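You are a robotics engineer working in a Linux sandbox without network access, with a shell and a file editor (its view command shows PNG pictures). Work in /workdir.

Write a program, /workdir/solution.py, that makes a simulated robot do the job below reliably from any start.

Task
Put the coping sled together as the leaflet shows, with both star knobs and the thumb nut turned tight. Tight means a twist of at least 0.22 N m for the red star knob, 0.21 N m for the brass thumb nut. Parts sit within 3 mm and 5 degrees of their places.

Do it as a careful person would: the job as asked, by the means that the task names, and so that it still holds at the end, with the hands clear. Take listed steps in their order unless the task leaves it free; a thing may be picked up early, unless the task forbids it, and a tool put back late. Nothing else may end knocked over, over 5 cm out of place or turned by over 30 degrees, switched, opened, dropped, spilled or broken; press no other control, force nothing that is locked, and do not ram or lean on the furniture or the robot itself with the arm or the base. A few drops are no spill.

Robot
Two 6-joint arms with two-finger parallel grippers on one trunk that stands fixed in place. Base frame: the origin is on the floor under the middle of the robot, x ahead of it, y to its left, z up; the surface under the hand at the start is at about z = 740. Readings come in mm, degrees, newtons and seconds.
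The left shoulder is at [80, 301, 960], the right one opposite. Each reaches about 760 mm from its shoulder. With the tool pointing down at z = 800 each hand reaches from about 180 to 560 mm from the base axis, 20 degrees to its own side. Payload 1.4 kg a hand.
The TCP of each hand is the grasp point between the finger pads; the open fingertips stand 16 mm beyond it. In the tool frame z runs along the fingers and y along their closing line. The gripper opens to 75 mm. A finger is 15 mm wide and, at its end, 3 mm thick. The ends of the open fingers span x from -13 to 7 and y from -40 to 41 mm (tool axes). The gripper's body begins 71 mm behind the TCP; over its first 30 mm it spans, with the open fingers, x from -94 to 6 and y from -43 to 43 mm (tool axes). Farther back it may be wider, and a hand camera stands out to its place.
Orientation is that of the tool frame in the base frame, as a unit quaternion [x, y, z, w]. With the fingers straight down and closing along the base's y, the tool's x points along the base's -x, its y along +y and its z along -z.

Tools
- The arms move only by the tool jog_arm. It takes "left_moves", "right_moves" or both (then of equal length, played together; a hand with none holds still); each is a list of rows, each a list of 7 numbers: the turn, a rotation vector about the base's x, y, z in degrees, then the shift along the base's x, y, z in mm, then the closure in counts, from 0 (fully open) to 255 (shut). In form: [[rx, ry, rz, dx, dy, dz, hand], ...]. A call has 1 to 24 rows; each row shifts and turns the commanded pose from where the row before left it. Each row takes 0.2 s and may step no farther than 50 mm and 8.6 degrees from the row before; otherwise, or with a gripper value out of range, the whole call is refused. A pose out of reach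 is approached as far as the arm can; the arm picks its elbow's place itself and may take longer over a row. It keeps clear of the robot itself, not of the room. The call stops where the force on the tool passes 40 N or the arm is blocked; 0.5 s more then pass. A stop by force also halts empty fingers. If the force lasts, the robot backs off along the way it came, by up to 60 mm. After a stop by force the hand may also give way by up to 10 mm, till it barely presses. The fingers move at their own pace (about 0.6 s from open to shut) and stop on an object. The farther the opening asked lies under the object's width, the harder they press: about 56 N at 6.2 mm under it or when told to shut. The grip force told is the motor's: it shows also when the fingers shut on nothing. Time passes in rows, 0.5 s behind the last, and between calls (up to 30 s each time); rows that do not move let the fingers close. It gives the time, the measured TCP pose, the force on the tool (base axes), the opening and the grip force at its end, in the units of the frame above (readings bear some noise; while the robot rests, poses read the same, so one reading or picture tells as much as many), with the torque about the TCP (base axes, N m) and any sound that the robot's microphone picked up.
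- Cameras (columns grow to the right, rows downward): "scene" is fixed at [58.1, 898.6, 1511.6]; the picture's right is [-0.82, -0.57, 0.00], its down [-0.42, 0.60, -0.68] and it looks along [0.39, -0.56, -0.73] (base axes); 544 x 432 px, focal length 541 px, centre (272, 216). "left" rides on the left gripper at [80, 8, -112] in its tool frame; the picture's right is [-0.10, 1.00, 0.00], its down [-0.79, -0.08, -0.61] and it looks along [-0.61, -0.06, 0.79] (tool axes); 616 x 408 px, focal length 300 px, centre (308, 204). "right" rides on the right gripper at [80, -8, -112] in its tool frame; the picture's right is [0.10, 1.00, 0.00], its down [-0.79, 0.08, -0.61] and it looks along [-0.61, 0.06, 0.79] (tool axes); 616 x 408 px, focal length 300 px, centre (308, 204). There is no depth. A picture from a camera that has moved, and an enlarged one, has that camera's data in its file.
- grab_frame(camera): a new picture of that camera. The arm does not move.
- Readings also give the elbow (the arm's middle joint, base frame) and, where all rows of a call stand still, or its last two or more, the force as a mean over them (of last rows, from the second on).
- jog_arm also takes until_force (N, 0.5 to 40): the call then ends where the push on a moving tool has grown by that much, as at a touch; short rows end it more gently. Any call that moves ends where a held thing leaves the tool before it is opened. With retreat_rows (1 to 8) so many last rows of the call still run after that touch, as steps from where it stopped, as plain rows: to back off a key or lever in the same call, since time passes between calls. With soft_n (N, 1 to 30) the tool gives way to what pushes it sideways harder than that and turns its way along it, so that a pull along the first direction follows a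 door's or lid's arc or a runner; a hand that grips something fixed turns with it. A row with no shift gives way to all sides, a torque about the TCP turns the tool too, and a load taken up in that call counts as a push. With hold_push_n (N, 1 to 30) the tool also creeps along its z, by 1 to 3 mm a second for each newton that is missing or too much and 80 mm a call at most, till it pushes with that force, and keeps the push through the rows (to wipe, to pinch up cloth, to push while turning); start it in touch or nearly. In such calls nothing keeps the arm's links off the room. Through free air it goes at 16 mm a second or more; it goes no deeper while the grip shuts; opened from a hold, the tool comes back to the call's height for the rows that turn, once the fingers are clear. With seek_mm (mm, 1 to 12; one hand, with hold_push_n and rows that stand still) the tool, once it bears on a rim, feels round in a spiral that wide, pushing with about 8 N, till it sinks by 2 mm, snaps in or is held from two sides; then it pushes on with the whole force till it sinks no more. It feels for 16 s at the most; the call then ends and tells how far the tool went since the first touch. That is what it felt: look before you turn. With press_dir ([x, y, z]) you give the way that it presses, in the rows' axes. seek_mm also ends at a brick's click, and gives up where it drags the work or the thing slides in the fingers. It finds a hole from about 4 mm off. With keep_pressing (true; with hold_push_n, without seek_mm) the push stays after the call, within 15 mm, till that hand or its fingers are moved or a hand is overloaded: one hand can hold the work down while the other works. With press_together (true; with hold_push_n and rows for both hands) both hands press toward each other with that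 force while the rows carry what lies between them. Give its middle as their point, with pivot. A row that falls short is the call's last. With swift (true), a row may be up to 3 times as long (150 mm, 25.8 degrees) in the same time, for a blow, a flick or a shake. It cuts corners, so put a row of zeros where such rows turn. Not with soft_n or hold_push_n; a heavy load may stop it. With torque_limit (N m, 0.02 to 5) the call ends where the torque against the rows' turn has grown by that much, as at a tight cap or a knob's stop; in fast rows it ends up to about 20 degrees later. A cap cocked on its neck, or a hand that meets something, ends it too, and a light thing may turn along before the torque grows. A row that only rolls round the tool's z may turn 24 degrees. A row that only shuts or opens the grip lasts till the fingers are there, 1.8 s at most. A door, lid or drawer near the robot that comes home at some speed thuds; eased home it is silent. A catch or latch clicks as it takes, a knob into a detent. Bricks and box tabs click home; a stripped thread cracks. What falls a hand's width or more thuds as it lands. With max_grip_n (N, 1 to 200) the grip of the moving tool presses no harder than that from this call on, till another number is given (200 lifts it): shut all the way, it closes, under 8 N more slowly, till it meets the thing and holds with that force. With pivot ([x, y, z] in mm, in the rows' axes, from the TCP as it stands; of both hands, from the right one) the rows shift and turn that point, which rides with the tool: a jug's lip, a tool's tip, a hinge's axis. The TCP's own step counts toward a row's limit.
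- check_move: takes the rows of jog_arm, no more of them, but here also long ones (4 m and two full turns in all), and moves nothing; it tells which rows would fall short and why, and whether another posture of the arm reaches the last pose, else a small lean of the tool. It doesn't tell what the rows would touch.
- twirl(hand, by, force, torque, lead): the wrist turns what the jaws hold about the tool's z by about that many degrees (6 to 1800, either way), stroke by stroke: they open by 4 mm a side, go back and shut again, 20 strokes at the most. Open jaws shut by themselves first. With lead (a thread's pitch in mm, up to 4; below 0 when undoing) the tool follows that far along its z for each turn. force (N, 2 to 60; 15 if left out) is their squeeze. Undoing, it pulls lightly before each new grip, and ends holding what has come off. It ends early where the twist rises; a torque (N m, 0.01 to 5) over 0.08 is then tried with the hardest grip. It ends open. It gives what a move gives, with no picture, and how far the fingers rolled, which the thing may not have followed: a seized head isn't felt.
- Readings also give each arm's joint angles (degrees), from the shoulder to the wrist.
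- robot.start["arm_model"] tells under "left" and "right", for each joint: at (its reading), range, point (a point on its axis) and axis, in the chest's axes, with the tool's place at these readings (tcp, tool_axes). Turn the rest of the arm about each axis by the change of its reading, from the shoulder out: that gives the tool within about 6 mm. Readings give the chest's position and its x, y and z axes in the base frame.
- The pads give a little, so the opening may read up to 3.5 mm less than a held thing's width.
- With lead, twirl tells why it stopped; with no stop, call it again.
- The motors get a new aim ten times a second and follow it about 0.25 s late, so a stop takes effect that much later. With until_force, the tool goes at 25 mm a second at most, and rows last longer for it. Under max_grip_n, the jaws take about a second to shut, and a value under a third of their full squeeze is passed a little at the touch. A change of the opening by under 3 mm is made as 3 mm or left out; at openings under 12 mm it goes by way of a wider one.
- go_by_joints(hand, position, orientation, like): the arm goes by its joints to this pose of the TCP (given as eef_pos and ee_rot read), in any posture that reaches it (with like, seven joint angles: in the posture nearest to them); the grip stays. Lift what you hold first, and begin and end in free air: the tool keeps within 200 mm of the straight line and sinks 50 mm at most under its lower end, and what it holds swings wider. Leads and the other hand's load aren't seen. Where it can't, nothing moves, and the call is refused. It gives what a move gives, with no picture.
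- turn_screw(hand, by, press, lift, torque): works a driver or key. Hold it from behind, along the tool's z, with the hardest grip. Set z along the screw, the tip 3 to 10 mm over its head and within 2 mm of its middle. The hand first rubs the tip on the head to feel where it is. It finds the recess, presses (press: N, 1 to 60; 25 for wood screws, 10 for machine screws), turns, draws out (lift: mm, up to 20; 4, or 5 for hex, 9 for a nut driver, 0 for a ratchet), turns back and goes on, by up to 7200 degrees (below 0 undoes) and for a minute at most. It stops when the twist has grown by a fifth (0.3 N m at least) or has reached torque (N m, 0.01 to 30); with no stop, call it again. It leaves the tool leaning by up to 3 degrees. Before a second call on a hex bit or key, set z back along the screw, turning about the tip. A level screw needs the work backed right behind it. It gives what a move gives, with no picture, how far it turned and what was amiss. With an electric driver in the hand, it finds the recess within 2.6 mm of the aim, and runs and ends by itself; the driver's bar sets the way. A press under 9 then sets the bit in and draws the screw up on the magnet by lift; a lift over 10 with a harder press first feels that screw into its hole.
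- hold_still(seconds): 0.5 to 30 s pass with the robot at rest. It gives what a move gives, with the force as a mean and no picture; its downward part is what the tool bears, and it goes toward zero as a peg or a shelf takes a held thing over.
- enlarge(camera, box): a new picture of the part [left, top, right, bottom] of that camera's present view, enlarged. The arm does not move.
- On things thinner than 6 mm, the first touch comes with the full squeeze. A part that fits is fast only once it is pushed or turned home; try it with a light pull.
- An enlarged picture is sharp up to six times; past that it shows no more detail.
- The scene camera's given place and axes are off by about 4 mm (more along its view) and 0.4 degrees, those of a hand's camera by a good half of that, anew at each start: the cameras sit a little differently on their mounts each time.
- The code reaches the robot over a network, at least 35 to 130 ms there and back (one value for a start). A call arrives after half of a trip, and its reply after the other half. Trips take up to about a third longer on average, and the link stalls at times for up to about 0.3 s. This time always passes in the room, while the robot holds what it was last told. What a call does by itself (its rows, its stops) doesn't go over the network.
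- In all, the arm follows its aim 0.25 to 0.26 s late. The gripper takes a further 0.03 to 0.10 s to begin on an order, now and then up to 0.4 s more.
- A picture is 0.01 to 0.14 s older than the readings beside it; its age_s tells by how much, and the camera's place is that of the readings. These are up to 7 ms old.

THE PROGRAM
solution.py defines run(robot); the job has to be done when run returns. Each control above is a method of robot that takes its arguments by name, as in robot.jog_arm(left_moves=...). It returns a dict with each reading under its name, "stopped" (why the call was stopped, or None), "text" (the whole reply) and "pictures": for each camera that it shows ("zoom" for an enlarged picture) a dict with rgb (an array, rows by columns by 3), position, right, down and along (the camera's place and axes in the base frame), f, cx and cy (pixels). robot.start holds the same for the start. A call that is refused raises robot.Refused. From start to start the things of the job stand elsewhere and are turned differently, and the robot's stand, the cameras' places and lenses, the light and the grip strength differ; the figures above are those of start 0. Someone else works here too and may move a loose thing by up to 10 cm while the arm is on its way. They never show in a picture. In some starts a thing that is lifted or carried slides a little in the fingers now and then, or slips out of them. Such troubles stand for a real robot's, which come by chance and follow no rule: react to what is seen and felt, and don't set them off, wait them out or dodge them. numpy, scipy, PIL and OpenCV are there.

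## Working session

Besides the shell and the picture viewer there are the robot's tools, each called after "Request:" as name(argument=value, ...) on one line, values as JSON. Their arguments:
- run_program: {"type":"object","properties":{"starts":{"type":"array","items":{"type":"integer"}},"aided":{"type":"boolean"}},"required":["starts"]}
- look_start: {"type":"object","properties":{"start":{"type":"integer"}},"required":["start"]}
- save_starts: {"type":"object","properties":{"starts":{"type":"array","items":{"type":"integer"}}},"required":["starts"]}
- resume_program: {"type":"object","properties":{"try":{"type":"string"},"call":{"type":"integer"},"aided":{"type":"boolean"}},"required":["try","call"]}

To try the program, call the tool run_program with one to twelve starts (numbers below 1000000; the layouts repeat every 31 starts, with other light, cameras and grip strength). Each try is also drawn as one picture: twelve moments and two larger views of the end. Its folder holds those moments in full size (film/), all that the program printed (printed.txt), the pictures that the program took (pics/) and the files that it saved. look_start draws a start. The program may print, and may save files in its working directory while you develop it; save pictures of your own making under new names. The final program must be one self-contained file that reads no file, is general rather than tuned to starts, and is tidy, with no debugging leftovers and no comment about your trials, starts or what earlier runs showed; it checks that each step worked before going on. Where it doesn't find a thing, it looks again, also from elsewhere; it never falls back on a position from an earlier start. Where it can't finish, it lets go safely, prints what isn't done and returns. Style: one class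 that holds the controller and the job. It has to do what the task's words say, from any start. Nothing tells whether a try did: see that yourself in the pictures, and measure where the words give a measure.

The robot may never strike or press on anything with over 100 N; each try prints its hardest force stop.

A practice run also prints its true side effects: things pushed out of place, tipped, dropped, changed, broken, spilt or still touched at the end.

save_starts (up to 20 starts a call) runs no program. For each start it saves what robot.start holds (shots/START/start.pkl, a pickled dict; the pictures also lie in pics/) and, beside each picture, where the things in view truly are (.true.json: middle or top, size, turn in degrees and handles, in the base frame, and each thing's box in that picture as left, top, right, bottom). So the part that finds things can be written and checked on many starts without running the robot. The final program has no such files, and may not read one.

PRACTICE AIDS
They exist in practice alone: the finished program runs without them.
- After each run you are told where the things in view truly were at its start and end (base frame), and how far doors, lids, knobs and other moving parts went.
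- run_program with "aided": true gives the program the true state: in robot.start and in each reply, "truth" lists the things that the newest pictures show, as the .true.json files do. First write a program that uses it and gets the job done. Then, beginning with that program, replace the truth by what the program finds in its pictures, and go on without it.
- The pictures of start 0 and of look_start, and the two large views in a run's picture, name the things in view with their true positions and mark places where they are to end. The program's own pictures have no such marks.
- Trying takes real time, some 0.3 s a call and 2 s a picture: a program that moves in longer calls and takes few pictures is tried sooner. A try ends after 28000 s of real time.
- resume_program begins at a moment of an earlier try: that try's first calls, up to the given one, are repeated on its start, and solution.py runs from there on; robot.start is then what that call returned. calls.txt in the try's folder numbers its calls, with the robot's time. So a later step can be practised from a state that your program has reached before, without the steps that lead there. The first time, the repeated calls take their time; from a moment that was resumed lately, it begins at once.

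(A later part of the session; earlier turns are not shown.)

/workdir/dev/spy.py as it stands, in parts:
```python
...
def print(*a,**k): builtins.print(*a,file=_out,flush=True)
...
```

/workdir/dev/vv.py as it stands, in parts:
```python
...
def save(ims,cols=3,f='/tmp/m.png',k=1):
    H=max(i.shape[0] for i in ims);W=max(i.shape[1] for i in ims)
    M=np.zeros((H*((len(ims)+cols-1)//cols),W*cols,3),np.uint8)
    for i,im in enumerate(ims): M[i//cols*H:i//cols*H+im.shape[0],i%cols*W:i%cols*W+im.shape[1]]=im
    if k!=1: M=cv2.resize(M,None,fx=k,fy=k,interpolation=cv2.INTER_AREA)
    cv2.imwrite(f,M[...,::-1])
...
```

```bash
cd /workdir && ls runs/037_start7/film | head -20; python3 - <<'E'
from PIL import Image
import glob
f=sorted(glob.glob('/workdir/runs/037_start7/film/*'))
ims=[Image.open(x).convert('RGB') for x in f[:12]];print(ims[0].size)
W,H=ims[0].size
M=Image.new('RGB',(W*2,H*2))
for i,k in enumerate((0,3,5,8)): M.paste(ims[k],(i%2*W,i//2*H))
M.save('/tmp/m.png')
E
```

```text
00_0s.png
01_39s.png
02_104s.png
03_147s.png
04_207s.png
05_291s.png
06_454s.png
07_627s.png
08_773s.png
09_906s.png
10_1122s.png
11_1296s.png
(640, 400)
```

View /tmp/m.png

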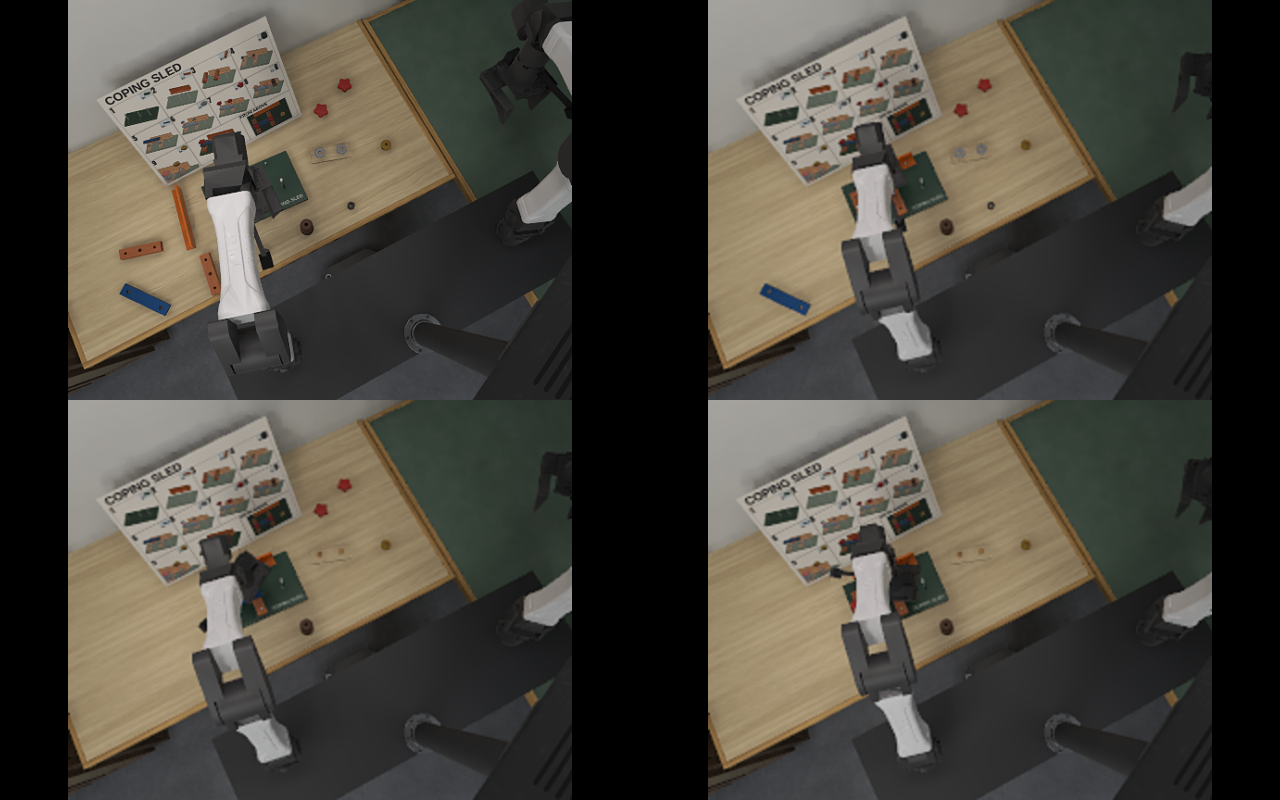

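```bash
cd /workdir; ls; ls src dev; wc -l src/*.py; cat dev/build.py
```

```text
dev
pics
runs
shots
solution.py
src
start0
dev:
S0.bin
S1.bin
S10.bin
S11.bin
S13.bin
S15.bin
S2.bin
S3.bin
S5.bin
S6.bin
S8.bin
S9.bin
__pycache__
b1.py
b2.py
b3.py
bm.py
build.py
c1.py
ck.py
cks.py
core.py
d1.py
d2.py
data.py
ed.py
f3.py
fing.py
fing2.py
g1.py
g2.py
g3.py
g4.py
g5.py
g6.py
g7.py
g8.py
g9.py
k1.py
k2.py
k3.py
k4.py
k5.py
kin.py
lag.py
lay.py
meas.py
meas1.py
mk.py
mont.py
p1.py
py
r1.py
rp.py
s1.py
s2.py
s3.py
s4.py
s5.py
sm.py
spy.py
t10.py
t11.py
t12.py
t14.py
t15.py
t16.py
t17.py
t18.py
t19.py
t20.py
t21.py
tk.py
tn.py
trace.py
tru.py
vv.py
w.py

src:
a_geom.py
b_shape.py
c_vis.py
d_models.py
m_motion.py
n_sight.py
o_plan.py
p_survey.py
q_grasp.py
r_handle.py
s_screw.py
t_job.py
  187 src/a_geom.py
  128 src/b_shape.py
  298 src/c_vis.py
  152 src/d_models.py
  151 src/m_motion.py
  110 src/n_sight.py
   77 src/o_plan.py
  102 src/p_survey.py
   76 src/q_grasp.py
  252 src/r_handle.py
   84 src/s_screw.py
   57 src/t_job.py
 1674 total
import sys,glob,pickle,base64
parts=[open(f).read() for f in sorted(glob.glob('/workdir/src/[a-z]_*.py'))]
s=''.join(parts)
open('/workdir/dev/core.py','w').write(s)
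for f in sys.argv[1:]:
    if ':' in f:
        run,n=f.split(':');h=open(f'/workdir/runs/{run}/ck.pkl','rb');b=None
        while 1:
            try: e=pickle.load(h)
            except EOFError: break
            if e[0]==int(n): b=e[2]
        s+='\n\nCKN=%s\nCK=%r\n'%(n,base64.b64encode(b))
    else: s+='\n\n'+open(f).read()
open('/workdir/solution.py','w').write(s)
```

```bash
cd /workdir; cat src/a_geom.py src/b_shape.py src/c_vis.py
```

```text
"""Assembles the coping sled with two soft arms, guided by the cameras on the hands.

Lengths are in mm and angles in degrees; a pose is a 4 x 4 matrix.
"""
from contextlib import suppress
from itertools import product

import cv2
import numpy as np
from scipy import ndimage
from scipy.linalg import block_diag
from scipy.spatial import ConvexHull, cKDTree
from scipy.spatial.transform import Rotation

norm = np.linalg.norm
inv = np.linalg.inv
TABLE = 740.0


class Record:
    """A bundle of named values."""

    def __init__(self, **values):
        self.__dict__.update(values)


# ---------------------------------------------------------------- poses

def shift(x, y=None, z=0.0):
    pose = np.eye(4)
    pose[:3, 3] = x if y is None else (x, y, z)
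    return pose


def turn(axis, angle):
    c, s = np.cos(np.radians(angle)), np.sin(np.radians(angle))
    i, j = {"x": (1, 2), "y": (2, 0), "z": (0, 1)}[axis]
    pose = np.eye(4)
    pose[i, i], pose[i, j], pose[j, i], pose[j, j] = c, -s, s, c
    return pose


def from_vector(v):
    """Pose of [rotation vector, shift]."""
    pose = shift(v[3:])
    pose[:3, :3] = cv2.Rodrigues(np.radians(np.asarray(v[:3], float)))[0]
    return pose


def to_vector(pose):
    return np.r_[Rotation.from_matrix(pose[:3, :3]).as_rotvec(degrees=True), pose[:3, 3]]


def apply(pose, points):
    return np.asarray(points, float) @ pose[:3, :3].T + pose[:3, 3]


def gap(a, b):
    """The turn and the shift, in base axes, that take pose a to pose b."""
    return np.r_[to_vector(b @ inv(a))[:3], b[:3, 3] - a[:3, 3]]


def on_table(x, y, yaw=0.0, z=0.0):
    return shift(x, y, TABLE + z) @ turn("z", yaw)


def yaw_of(pose):
    return np.degrees(np.arctan2(pose[1, 0] - pose[0, 1], pose[0, 0] + pose[1, 1]))


def lean_of(pose):
    return np.degrees(np.arccos(np.clip(pose[2, 2], -1, 1)))


def levelled(pose):
    return shift(pose[:3, 3]) @ turn("z", yaw_of(pose))


def apart(a, b):
    """The distance between two poses along the table."""
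    return norm(a[:2, 3] - b[:2, 3])


def wrap(angle, period=360.0):
    return (angle + period / 2) % period - period / 2


def unit(v):
    return v / np.maximum(norm(v, axis=-1, keepdims=True), 1e-9)


def between(a, b, share):
    """The pose that share of the way from a to b."""
    step = to_vector(inv(a) @ b)
    return a @ from_vector(step * share)


# ---------------------------------------------------------------- arm kinematics

SIDE = {"left": 1, "right": -1}
DOWN = turn("y", 180)
WRIST_TO_TCP = np.array([44.0, 0.0, 166.3])
UPPER_ARM, FOREARM = 264.0, np.hypot(245.0, 60.0)
ELBOW_BEND = np.degrees(np.arctan2(60.0, 245.0))
JOINT_LOW = np.array([-110.0, -20, 22, -85, -80, -115])
JOINT_HIGH = np.array([110.0, 112, 160, 85, 80, 115])
LEAD_ROOM = 2.5
FRICTION = np.array([0.42, 1.75, 0.95, 1.05, 1.05, 0.85])
STIFFNESS = np.array([1.1, 0.7, 0.6, 0.14, 0.14, 0.14])  # N m for each degree that a joint trails
# An arm's errors: six joint offsets, six joints' play, two sags, and the lean and shift of its root.
ERROR_MEAN = np.array([0, 0.8, 0, 0, 0, 0, 0.19, 0.08, 0.04, 0.11, 0.18, 0.11, 0.2, 1.3, 0, -1, 0, 0, 0])
ERROR_SPREAD = np.array([0.4, 0.5, 1.2, 2.5, 2.5, 3, *[0.04] * 6, 0.3, 0.4, 0.2, 0.3, 20, 20, 20])


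def joint_frames(root, q):
    """Frames of the six joints (swing, shoulder, elbow, pitch, roll, spin) and of the tool."""
    frames = [root @ turn("z", q[0])]
    for offset, axis, angle in (((20, 0, 0), "y", q[1]), ((0, 0, UPPER_ARM), "y", q[2] - 90),
                                ((245, 0, 60), "y", q[3] - 90), ((0, 0, -74), "x", q[4]),
                                ((0, 0, 0), "z", q[5])):
        frames.append(frames[-1] @ shift(*offset) @ turn(axis, angle))
    return frames + [frames[-1] @ DOWN @ shift(WRIST_TO_TCP)]


def forward(root, q):
    return joint_frames(root, q)[-1]


def inverse(root, pose):
    """Joint angles for a tool pose, elbow up; None beyond the arm's length."""
    pose = inv(root) @ pose
    wrist = apply(pose, -WRIST_TO_TCP)
    swing = np.degrees(np.arctan2(wrist[1], wrist[0]))
    m = turn("z", -swing) @ pose @ DOWN
    pitch = np.arctan2(m[0, 2], m[2, 2])
    roll, spin = np.degrees([np.arcsin(np.clip(-m[1, 2], -1, 1)), np.arctan2(m[1, 0], m[1, 1])])
    out, up = np.hypot(*wrist[:2]) - 20 + 74 * np.sin(pitch), wrist[2] + 74 * np.cos(pitch)
    cosine = (out ** 2 + up ** 2 - UPPER_ARM ** 2 - FOREARM ** 2) / (2 * UPPER_ARM * FOREARM)
    if abs(cosine) > 1:
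        return None
    bend = np.arccos(cosine)
    lift = np.degrees(np.arctan2(out, up) - np.arctan2(FOREARM * np.sin(bend), UPPER_ARM + FOREARM * cosine))
    elbow = np.degrees(bend) + ELBOW_BEND
    return np.array([swing, lift, elbow, np.degrees(pitch) + 180 - lift - elbow, roll, spin])


def jacobian(root, q):
    """The tool's turn (degrees) and shift (mm) in base axes for one degree of each joint."""
    frames = joint_frames(root, q)
    axes = np.array([frame[:3, axis] for frame, axis in zip(frames, (2, 1, 1, 1, 0, 2))])
    levers = frames[-1][:3, 3] - np.array([frame[:3, 3] for frame in frames[:6]])
    return np.vstack([axes.T, np.radians(np.cross(axes, levers)).T])


def tool_pose(point, yaw, tilt=0.0):
    """Fingers down at a point; tilt swings the fingertips forward, away from the camera."""
    return shift(point) @ turn("z", yaw) @ turn("y", -tilt) @ DOWN


def tool_reading(reply, hand):
    pose = shift(reply[hand + "_eef_pos"])
    pose[:3, :3] = Rotation.from_quat(reply[hand + "_ee_rot"]).as_matrix()
    return pose


def refine(root, q, pose, doubt=0.04):
    """Joint angles that agree best with both the rounded joint readings and the pose reading."""
    rates = jacobian(root, q) / 0.05
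    return q + np.linalg.solve(rates.T @ rates + np.eye(6) / doubt ** 2, rates.T @ gap(forward(root, q), pose) / 0.05)


def weight_on_joints(q):
    """How the arm's weight on the shoulder and on the wrist's pitch differs from the usual."""
    return np.sin(np.radians(q[1])) - 0.7, np.sin(np.radians(q[1] + q[2] + q[3])) - 0.26


def timed(root, path, pace):
    """Joint angles for each row along a path, with a gentle start and end."""
    path = np.vstack([np.linspace(a, b, int(np.abs(b - a).max() / 8) + 1, endpoint=False)
                      for a, b in zip(path, path[1:])] + [path[-1]])
    poses = [forward(root, q) for q in path]
    steps = np.array([gap(a, b) for a, b in zip(poses, poses[1:])])
    rows = np.r_[0, np.cumsum(np.maximum(norm(steps[:, :3], axis=1) / 7.5, norm(steps[:, 3:], axis=1) / 42) + 1e-6)]
    count = int(rows[-1] / pace + min(2.5, 1 + 3 * rows[-1] / pace))
    speed = np.minimum(1, np.minimum(np.arange(count) + 1, count - np.arange(count) - 0.4) / 2.0)
    times = np.cumsum(speed) / speed.sum() * rows[-1]
    return np.array([np.interp(times, rows, joint) for joint in path.T]).T


# ---------------------------------------------------------------- shapes

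# Edges are: the outline of a coloured body, the rim of a coloured face, the rim of a hole, the outline of bare metal,
# and the edges of a tall face, which takes the colour of the table where it is seen nearly edge-on.
OUTLINE, FACE, HOLE, METAL, WALL = range(5)


def ring(radius, z, count=24, centre=(0.0, 0.0)):
    a = np.arange(count) * 2 * np.pi / count
    return np.c_[centre[0] + radius * np.cos(a), centre[1] + radius * np.sin(a), np.full(count, z)]


def solid(points):
    """A convex body, as its corners and its planes."""
    points = np.asarray(points, float)
    faces = ConvexHull(points)
    return Record(points=points[faces.vertices], planes=np.unique(faces.equations.round(4), axis=0))


def moved(bodies, pose):
    """Copies of convex bodies at a pose."""
    return [Record(points=apply(pose, body.points), planes=body.planes @ inv(pose)) for body in bodies]


def piece(edges=(), rings=(), solids=()):
    """Edges: point, tangent, the two faces' normals, group. Rings: centre, radius, normal, group."""
    return Record(edges=np.array(edges, float).reshape(-1, 13), rings=np.array(rings, float).reshape(-1, 7),
                  solids=list(solids))


def join(*pieces):
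    return piece(np.vstack([p.edges for p in pieces]), np.vstack([p.rings for p in pieces]),
                 [s for p in pieces for s in p.solids])


def line(a, b, normal_1, normal_2, step, group):
    count = int(norm(b - a) / step + 0.3)
    return [[*(a + (b - a) * (i + 0.5) / count), *unit(b - a), *normal_1, *normal_2, group] for i in range(count)]


def circle(centre, radius, z, normal_1, normal_2, group, count=48):
    """The two normals are given as (radial, upward)."""
    rows = []
    for c, s, _ in ring(1, 0, count):
        normals = [unit(np.array([n[0] * c, n[0] * s, n[1]])) for n in (normal_1, normal_2)]
        rows.append([centre[0] + radius * c, centre[1] + radius * s, z, -s, c, 0, *normals[0], *normals[1], group])
    return rows


def hull(points, step=2.5, group=OUTLINE):
    """A convex body with flat faces."""
    points, edges = np.array(points, float), []
    faces = ConvexHull(points)
    for i, corners in enumerate(faces.simplices):
        for k, j in enumerate(faces.neighbors[i]):
            if j > i and norm(faces.equations[i] - faces.equations[j]) > 1e-3:
                edges += line(*points[np.delete(corners, k)], *faces.equations[[i, j], :3], step, group)
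    return piece(edges, solids=[solid(points)])


def block(x, y, z, chamfer=0.0, step=2.5, group=OUTLINE):
    """A box between the limits x, y and z."""
    corners = np.array([(a, b, c) for a in x for b in y for c in z], float)
    inward = np.sign(corners.mean(0) - corners) * chamfer
    return hull(np.vstack([corners + inward * (1 - axis) for axis in np.eye(3)]), step, group)


def lathe(profile, centre=(0.0, 0.0), group=OUTLINE, count=48, step=1.5, splits=()):
    """A round body from its (radius, z) profile, bottom to top; convex between the split indices."""
    profile = np.array(profile, float)
    slopes = np.diff(profile, axis=0)
    normals = np.vstack([[0, -1], unit(np.c_[slopes[:, 1], -slopes[:, 0]]), [0, 1]])
    edges, rings = [], []
    for i, (radius, z) in enumerate(profile):
        if normals[i, 0] * normals[i + 1, 1] - normals[i, 1] * normals[i + 1, 0] > 0:
            edges += circle(centre, radius, z, normals[i], normals[i + 1], group, count)
    for start, slope, normal in zip(profile, slopes, normals[1:]):
        n = int(norm(slope) / step)
        for radius, z in start + np.outer((np.arange(n) + 0.5) / max(n, 1), slope):
            rings.append([*centre, z, radius, *normal, group])
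    cuts = [0, *splits, len(profile) - 1]
    solids = [solid(np.vstack([ring(r, z, 16, centre) for r, z in profile[a:b + 1]])) for a, b in zip(cuts, cuts[1:])]
    return piece(edges, rings, solids)


def holes(centres, radius, z, count=24):
    return piece([row for centre in centres for row in circle(centre, radius, z, (0, 1), (-1, 0), HOLE, count)])


def star(profile, depth, lobes=5, count=100):
    """A body whose (radius, z) profile swells and shrinks by a depth from lobe to lobe."""
    profile, a = np.array(profile, float), np.arange(count) * 2 * np.pi / count
    slopes = np.diff(profile, axis=0)
    normals = np.vstack([[0, -1], unit(np.c_[slopes[:, 1], -slopes[:, 0]]), [0, 1]])
    levels = [ring(radius + depth * np.cos(lobes * a), z, count) for radius, z in profile]
    edges = []
    for points, below, above in zip(levels, normals, normals[1:]):
        along = unit(np.roll(points, -1, 0) - np.roll(points, 1, 0))
        out = np.cross(along, (0, 0, 1))
        edges.append(np.c_[points, along, out * below[0] + (0, 0, below[1]), out * above[0] + (0, 0, above[1]),
                           np.full(count, OUTLINE)])
    axis = [(0, 0, profile[0, 1]), (0, 0, profile[-1, 1])]
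    span = np.arange(-count // lobes // 2, count // lobes // 2 + 1, 2)
    return piece(np.vstack(edges), solids=[solid(np.vstack([axis] + [level[span + k] for level in levels]))
                                           for k in range(0, count, count // lobes)])


def skin(bodies, step=4.0):
    """Points spread over the faces of convex bodies."""
    points = []
    for body in bodies:
        for a, b, c in body.points[ConvexHull(body.points).simplices]:
            n = int(max(norm(b - a), norm(c - a), norm(c - b)) / step) + 1
            i, j = np.triu_indices(n + 1)
            points.append(a + np.outer(i, b - c) / n + np.outer(j, c - a) / n)
    points = np.vstack(points)
    return points[np.unique((points / step).round(), axis=0, return_index=True)[1]]


def distance(points, bodies, limit=40.0):
    """How near some points come to convex bodies, up to a limit; negative inside them."""
    for body in bodies:
        near = points[((points > body.points.min(0) - limit) & (points < body.points.max(0) + limit)).all(1)]
        if len(near):
            limit = min(limit, (near @ body.planes[:, :3].T + body.planes[:, 3]).max(1).min())
    return limit


# ---------------------------------------------------------------- pictures

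EDGE_SWELL = 0.15
CELL = 5.0
GRID = np.stack(np.meshgrid(np.arange(130, 950, CELL), np.arange(-620, 820, CELL), [TABLE], indexing="ij"), -1)[:, :, 0]


def read_picture(picture):
    axes = np.array([picture["right"], picture["down"], picture["along"]], float).T
    pose = shift(picture["position"])
    pose[:3, :3] = Rotation.from_matrix(axes).as_matrix()
    raw = np.asarray(picture["rgb"], np.float32)
    return Record(raw=raw, pose=pose, f=picture["f"], centre=np.array([picture["cx"], picture["cy"]]),
                  size=np.array(raw.shape[1::-1]))


def project(view, points):
    """Pixels of points given in the camera's frame."""
    return points[..., :2] / np.maximum(points[..., 2:], 1.0) * view.f + view.centre


def on_plane(view, camera, pixels, height):
    """Where the rays through pixels meet a level plane above the table; far away if they do not."""
    rays = np.c_[(pixels - view.centre) / view.f, np.ones(len(pixels))] @ camera[:3, :3].T
    return camera[:3, 3] + rays * (TABLE + height - camera[2, 3]) / np.minimum(rays[:, 2:], -1e-3)


def in_frame(view, pixels, margin=0.0):
    return ((pixels > margin) & (pixels < view.size - margin)).all(-1)


def sample(image, pixels):
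    """Bilinear values at a two-dimensional array of pixels."""
    return cv2.remap(image, (pixels - 0.5).astype(np.float32), None, cv2.INTER_LINEAR,
                     borderMode=cv2.BORDER_REPLICATE)


def hidden(points, eye, solids, grow):
    """Which points lie behind one of the solids, as seen from the eye."""
    result = np.zeros(len(points), bool)
    for body in solids:
        normals, offsets = body.planes[:, :3], body.planes[:, 3] - grow
        start = normals @ eye + offsets
        rate = (points - eye) @ normals.T
        with np.errstate(divide="ignore", invalid="ignore"):
            cross = -start / rate
        enter = np.where(rate < 0, cross, 0).max(1)
        leave = np.where(rate > 0, cross, 1).min(1).clip(max=1)
        result |= enter < leave
    return result


def contour(shape, pose, blockers=()):
    """Visible edge points of a shape, with outward normals and groups; pose and blockers in the camera's frame."""
    eye = inv(pose)[:3, 3]
    e = shape.edges
    ray = unit(eye - e[:, :3])
    facing = np.c_[(ray * e[:, 6:9]).sum(1), (ray * e[:, 9:12]).sum(1)]
    is_rim = np.isin(e[:, 12], (FACE, HOLE))
    grazed = (e[:, 12] == WALL) & ((facing > 0) & (facing < 0.16)).any(1)
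    keep = np.where(is_rim, facing[:, 0] > 0, grazed | (facing.prod(1) < 0))
    normal = unit(np.cross(e[:, 3:6], ray))
    normal *= np.where((normal * (e[:, 9:12] + e[:, 6:9] * ~is_rim[:, None])).sum(1) < 0, -1, 1)[:, None]
    points, normals, groups = [e[keep, :3]], [normal[keep]], [np.where((e[:, 12] == WALL) & ~grazed, OUTLINE, e[:, 12])[keep]]
    r = shape.rings
    towards = eye[:2] - r[:, :2]
    cosine = (r[:, 3] * r[:, 4] + (r[:, 2] - eye[2]) * r[:, 5]) / (r[:, 4] * norm(towards, axis=1) + 1e-9)
    r, towards, cosine = (a[np.abs(cosine) < 1] for a in (r, towards, cosine))
    for sign in (1, -1):
        a = np.arctan2(towards[:, 1], towards[:, 0]) + sign * np.arccos(cosine)
        radial = np.c_[np.cos(a), np.sin(a)]
        points.append(np.c_[r[:, :2] + r[:, 3:4] * radial, r[:, 2]])
        normals.append(np.c_[r[:, 4:5] * radial, r[:, 5]])
        groups.append(r[:, 6])
    points, normals, groups = np.vstack(points), np.vstack(normals), np.concatenate(groups).astype(int)
    beside = points + 0.3 * normals * (groups != HOLE)[:, None]
    keep = ~hidden(beside + (beside - eye) * (groups == OUTLINE)[:, None], eye, shape.solids, -0.1)
    keep[keep] = ~hidden(apply(pose, points[keep]), np.zeros(3), blockers, 1.5)
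    return points[keep], normals[keep], groups[keep]


def wood_colour(views):
    """The table's colour in one camera's views."""
    rgb = np.vstack([view.raw[::4, ::4].reshape(-1, 3) for view in views]) + 1
    warm, yellow = rgb[:, 0] / rgb[:, 1], rgb[:, 1] / rgb[:, 2]
    bright = rgb[:, 1] > 0.6 * np.percentile(rgb[:, 1], 90)
    return np.median(rgb[bright & (warm > 0.97) & (warm < 1.35) & (yellow > 1.12) & (yellow < 1.55)], axis=0)


def hues(rgb):
    """The redness, the yellowness and the brightness of colours given as shares of the table's colour."""
    logs = np.log(rgb + 0.04)
    return np.stack([logs[..., 0] - logs[..., 1], logs[..., 1] - logs[..., 2], logs.max(-1)], -1)


def colour_mask(names, rgb):
    """Which colours belong to one of some classes."""
    values, limits = hues(rgb), [np.array(COLOURS[name]).T for name in names.split()]
    return np.any([((values > low) & (values < high)).all(-1) for low, high in limits], axis=0)


def belonging(profiles, colour):
    """For colours sampled from inside a body to outside it: how likely each is the body's own."""
    size, half = (32, 32, 16), profiles.shape[1] // 2
    cells = (hues(profiles) / (0.06, 0.08, 0.27) + (14, 14, 12)).astype(int)
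    cells = np.ravel_multi_index(np.moveaxis(cells, -1, 0), size, mode="clip")
    named = colour_mask(colour, profiles)
    own, other = (ndimage.gaussian_filter(np.bincount(cells[:, side].ravel(), weights[:, side].ravel(),
                                                      np.prod(size)).reshape(size), 0.7).ravel()[cells]
                  for side, weights in ((slice(half - 1), 0.4 + named), (slice(half + 2, None), 1.2 - named)))
    return (own + 0.01) / (own + other + 0.02)


def find_edges(view, pixels, outward, reach, colour, outline):
    """Along each normal: the offset of the likeliest edge, and how far to trust it."""
    step = max(0.5, reach / 12)
    offsets = np.arange(-int(reach / step) - 5, int(reach / step) + 6) * step
    image = cv2.GaussianBlur(view.image, (0, 0), max(0.6, 0.8 * step))
    across = pixels[:, None] + offsets[None, :, None] * outward[:, None]
    sideways = outward[:, None, ::-1] * (1.2, -1.2)
    profile = sum(sample(image, across + k * sideways) for k in (-1, 0, 1)) / 3
    slope = norm(profile[:, 2:] - profile[:, :-2], axis=2) / (2 * step)
    low, middle, high = slope[:, 3:-5], slope[:, 4:-4], slope[:, 5:-3]
    trust = np.minimum(middle * max(step, 1) / (0.02 + 0.05 * profile[:, 5:-5].mean(2)), 1)
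    if outline.any():
        own = belonging(profile[outline], colour)
        trust[outline] *= np.clip(0.8 * (own[:, :-10] + own[:, 2:-8] - own[:, 8:-2] - own[:, 10:]), 0.04, 1)
    score = trust * middle ** 0.5 * ((middle >= low) & (middle >= high)) * np.exp(-(offsets[5:-5] / reach) ** 2)
    best = np.arange(len(pixels)), score.argmax(1)
    peak = 0.5 * (low[best] - high[best]) / np.minimum(low[best] - 2 * middle[best] + high[best], -1e-6)
    return offsets[5:-5][best[1]] + step * peak.clip(-1, 1), trust[best] * (score[best] > 0)


def match_edges(shape, colour, views, pose, blockers, reach):
    """For a shape's edge points: the point, the plane of sight that it should lie in, trust, noise, group."""
    points, normals, groups = contour(shape, pose, blockers)
    seen, matches = apply(pose, points), [np.zeros((0, 9))]
    for view in views:
        pixels = project(view, seen)
        keep = in_frame(view, pixels, 3) & (seen[:, 2] > 20) & ((groups <= FACE) | (reach < 2.5))
        if keep.any():
            scale = view.f / np.median(seen[keep, 2])
            outward, outline = unit((normals[keep] @ pose[:3, :3].T)[:, :2]), groups[keep] <= FACE
            offset, trust = find_edges(view, pixels[keep], outward, max(2.0, reach * scale), colour, outline)
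            edge = (pixels[keep] + offset[:, None] * outward - view.centre) / view.f
            noise = np.full(len(trust), np.hypot(0.35 / scale, reach / 7))
            matches.append(np.c_[points[keep], unit(np.c_[outward, -(outward * edge).sum(1)]), trust, noise, groups[keep]])
    return np.vstack(matches)


def fit(shape, colour, views, prior, spread, blockers=(), reach=6.0, start=None, riders=()):
    """Fits a shape's edges to views from one camera place, with a Gaussian prior on its pose in that camera.

    Riders are parts seated on it, whose edges count too. Gives the pose, its covariance, how many points of the
    outline agree with it, their share of the whole outline and their share of the edges that face along x.
    """
    pose, firmness = prior if start is None else start, inv(block_diag(spread, np.eye(5) * EDGE_SWELL ** 2))
    for reach in [*np.geomspace(reach, 1.0, int(np.log(reach) / 0.45) + 2), 0.8]:
        solids = {rider: moved(rider.kind.shape.solids, pose @ rider.seat) for rider in riders}
        matches = [match_edges(shape, colour, views, pose, sum(solids.values(), list(blockers)), reach)]
        for rider in riders:
            if rider.kind.span:
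                others = sum((solids[other] for other in riders if other is not rider), list(blockers))
                m = match_edges(rider.kind.shape, rider.kind.rim, views, pose @ rider.seat, others, max(reach, 1.5))
                matches.append(np.c_[apply(rider.seat, m[:, :3]), m[:, 3:6], m[:, 6], np.hypot(m[:, 7], 0.5), m[:, 8]])
        points, planes, (trust, noise, groups) = (m := np.vstack(matches))[:, :3], m[:, 3:6], m[:, 6:].T
        outline, swells, swell = 1.0 * (groups <= FACE), np.eye(5)[groups.astype(int)], np.zeros(5)
        for _ in range(3):
            miss = (apply(pose, points) * planes).sum(1) + swells @ swell
            local = planes @ pose[:3, :3]
            rates = np.c_[np.radians(np.cross(points, local)), local, swells]
            weight = trust / (1 + (miss / noise) ** 2 / 2) / (2 * noise) ** 2
            information = rates.T * weight @ rates + firmness
            pull = rates.T @ (weight * miss) + firmness @ np.r_[to_vector(inv(prior) @ pose), swell]
            step = -np.linalg.solve(information, pull)
            pose, swell = pose @ from_vector(step[:6]), swell + step[6:]
        agreeing = (np.abs(miss) < 2.5 * noise + 0.35 * (groups == FACE)) * (trust > 0.4)
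        count, lengthwise = agreeing @ outline, local[:, 0] ** 2
        share, ends = count / max(outline.sum(), 1), agreeing @ lengthwise / max(lengthwise.sum(), 1)
    return Record(pose=pose, spread=inv(information)[:6, :6], swell=swell, count=count, share=share, ends=ends)


def fit_part(kind, view, prior, spread, blockers, reach):
    """Fits a part; until nearly all of its edges agree, it is tried again from poses round the expected one."""
    best = first = fit(kind.shape, kind.rim, [view], prior, spread, blockers, reach)
    nearer = shift(-7 * unit(prior[:3, 3]))
    if kind.span:
        starts = [depth @ prior @ shift(slide, 0) for slide in (0, 5, -5, 12, -12, 20, -20)
                  for depth in (np.eye(4), nearer, inv(nearer))][1:]
    else:
        starts = [shift(step) @ prior for step in ring(4, 0, 4)]
    for start in starts:
        if first.share > 0.25 and best.share + best.ends < 1.85:
            found = fit(kind.shape, kind.rim, [view], prior, spread, blockers, 4, start)
            best = found if found.share + found.ends > best.share + best.ends + 0.04 else best
    best.share = min(best.share, best.ends + 0.3)
    return best


def fit_lying(kind, view, prior, spread, blockers, reach):
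    """Fits a loose part; the guard may lie either way round."""
    found = fit_part(kind, view, prior, spread, blockers, reach)
    if kind is GUARD and found.share + found.ends < 1.85:
        other = fit_part(kind, view, prior @ shift(0, 3.5) @ turn("z", 180), spread, blockers, reach)
        return other if other.share + other.ends > found.share + found.ends + 0.1 else found
    return found


def silhouette(view, bodies, grow=0):
    """The pixels that convex bodies cover, each given by its corners in the camera's frame."""
    mask = np.zeros(view.size[::-1], np.uint8)
    for points in bodies:
        points = points[points[:, 2] > 5]
        if len(points) > 2:
            corners = cv2.convexHull(((project(view, points).clip(-4000, 4000) - 0.5) * 8).astype(np.int32))
            cv2.fillConvexPoly(mask, corners, 1, shift=3)
    return cv2.dilate(mask, np.ones((2 * grow + 1,) * 2, np.uint8)) > 0


def plan_view(view, camera, mask, height):
    """A mask's values over the grid of the table, at a height; 0 where the view does not show the cell."""
    seen = apply(inv(camera), GRID + (0, 0, height))
    pixels = project(view, seen)
    values = sample(np.where(view.hand, 0, mask).astype(np.float32), pixels)
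    return values * (in_frame(view, pixels) & (seen[..., 2] > 20))


def match_rectangle(inner, outer, half_size, depth, yaws):
    """The score and the pose of the rectangle with the most of one plan inside its edge and of another outside."""
    reach = int(norm(half_size) / CELL) + 7
    cells = np.mgrid[-reach:reach + 1, -reach:reach + 1].transpose(1, 2, 0) * CELL
    best = (-1, None)
    for yaw in yaws:
        beyond = (np.abs(cells @ turn("z", yaw)[:2, :2]) - half_size).max(2)
        inside, around = (((beyond >= low) & (beyond < high)).astype(np.float32) for low, high in ((-depth, 0), (0, 22)))
        score = np.sqrt(cv2.filter2D(inner, -1, inside / inside.sum(), borderType=0).clip(0)
                        * cv2.filter2D(outer, -1, around / around.sum(), borderType=0).clip(0))
        i, j = np.unravel_index(score.argmax(), score.shape)
        if score[i, j] > best[0]:
            best = score[i, j], on_table(*GRID[i, j, :2], yaw)
    return best


def match_base(view, camera):
    green = colour_mask("green", view.image)
    return match_rectangle(plan_view(view, camera, 2.0 * green - 1, 10),
                           plan_view(view, camera, 1.0 * colour_mask("wood", view.image) - green, 10),
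                           (125, 75), 75, range(0, 180, 5))


def wood_around(view, shape, pose):
    """The share of wood in the 5 mm round a shape whose pose in the camera is given."""
    bodies = [apply(pose, body.points) for body in shape.solids]
    around = silhouette(view, bodies, int(5 * view.f / pose[2, 3]) + 2) & ~silhouette(view, bodies, 2) & ~view.hand
    return colour_mask("woody", view.image[around]).mean() if around.any() else 0.0


def cropped(view, corner, size, scale):
    return Record(f=view.f * scale, centre=(view.centre - corner) * scale, size=np.ceil(size * scale).astype(int))


def match_blobs(view, camera, kind, rests):
    """Poses, each a turn of one of the resting poses, in which a kind of part would fill a patch of its colour."""
    mask = cv2.morphologyEx((colour_mask(kind.colour, view.image) & ~view.hand).astype(np.uint8), cv2.MORPH_CLOSE,
                            np.ones((3, 3)))
    mask = cv2.morphologyEx(mask, cv2.MORPH_OPEN, np.ones((3, 3)))
    count, labels, boxes, centres = cv2.connectedComponentsWithStats(mask)
    matches = []
    for i in np.flatnonzero(boxes[1:, 4] > 40) + 1:
        point = on_plane(view, camera, centres[i:i + 1], kind.height / 2)[0]
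        per_mm = view.f / apply(inv(camera), point)[2]
        if not 0.1 < boxes[i, 4] / per_mm ** 2 / kind.area < 2.2:
            continue
        corner = boxes[i, :2] + boxes[i, 2:4] / 2 - kind.radius * 1.7 * per_mm
        scale = 70 / (kind.radius * 3.4 * per_mm)
        crop = cropped(view, corner, np.full(2, 70 / scale), scale)
        pixels = np.dstack(np.meshgrid(*[np.arange(n) + 0.5 for n in crop.size]))
        source = pixels / scale + corner
        shown = in_frame(view, source) & (sample(view.hand.astype(np.float32), source) == 0)
        blob = (sample((labels == i).astype(np.float32), source) > 0.5) & shown
        best = (0.45, None)
        for rest, period in rests:
            for yaw in np.arange(0, period or 1, 9):
                pose = on_table(*point[:2], yaw) @ rest
                for _ in range(3):
                    cover = silhouette(crop, [apply(inv(camera) @ pose, body.points) for body in kind.shape.solids])
                    seen = cover & shown
                    if not (seen & blob).any():
                        break
                    overlap = (seen & blob).sum() / (seen | blob).sum() * min(1, 1.6 * seen.sum() / cover.sum())
                    best = max(best, (overlap, pose), key=lambda match: match[0])
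                    ends = on_plane(crop, camera, np.array([pixels[seen].mean(0), pixels[blob].mean(0)]), kind.height / 2)
                    pose = shift(ends[1] - ends[0]) @ pose
        if best[1] is not None:
            matches.append(best)
    return matches
```

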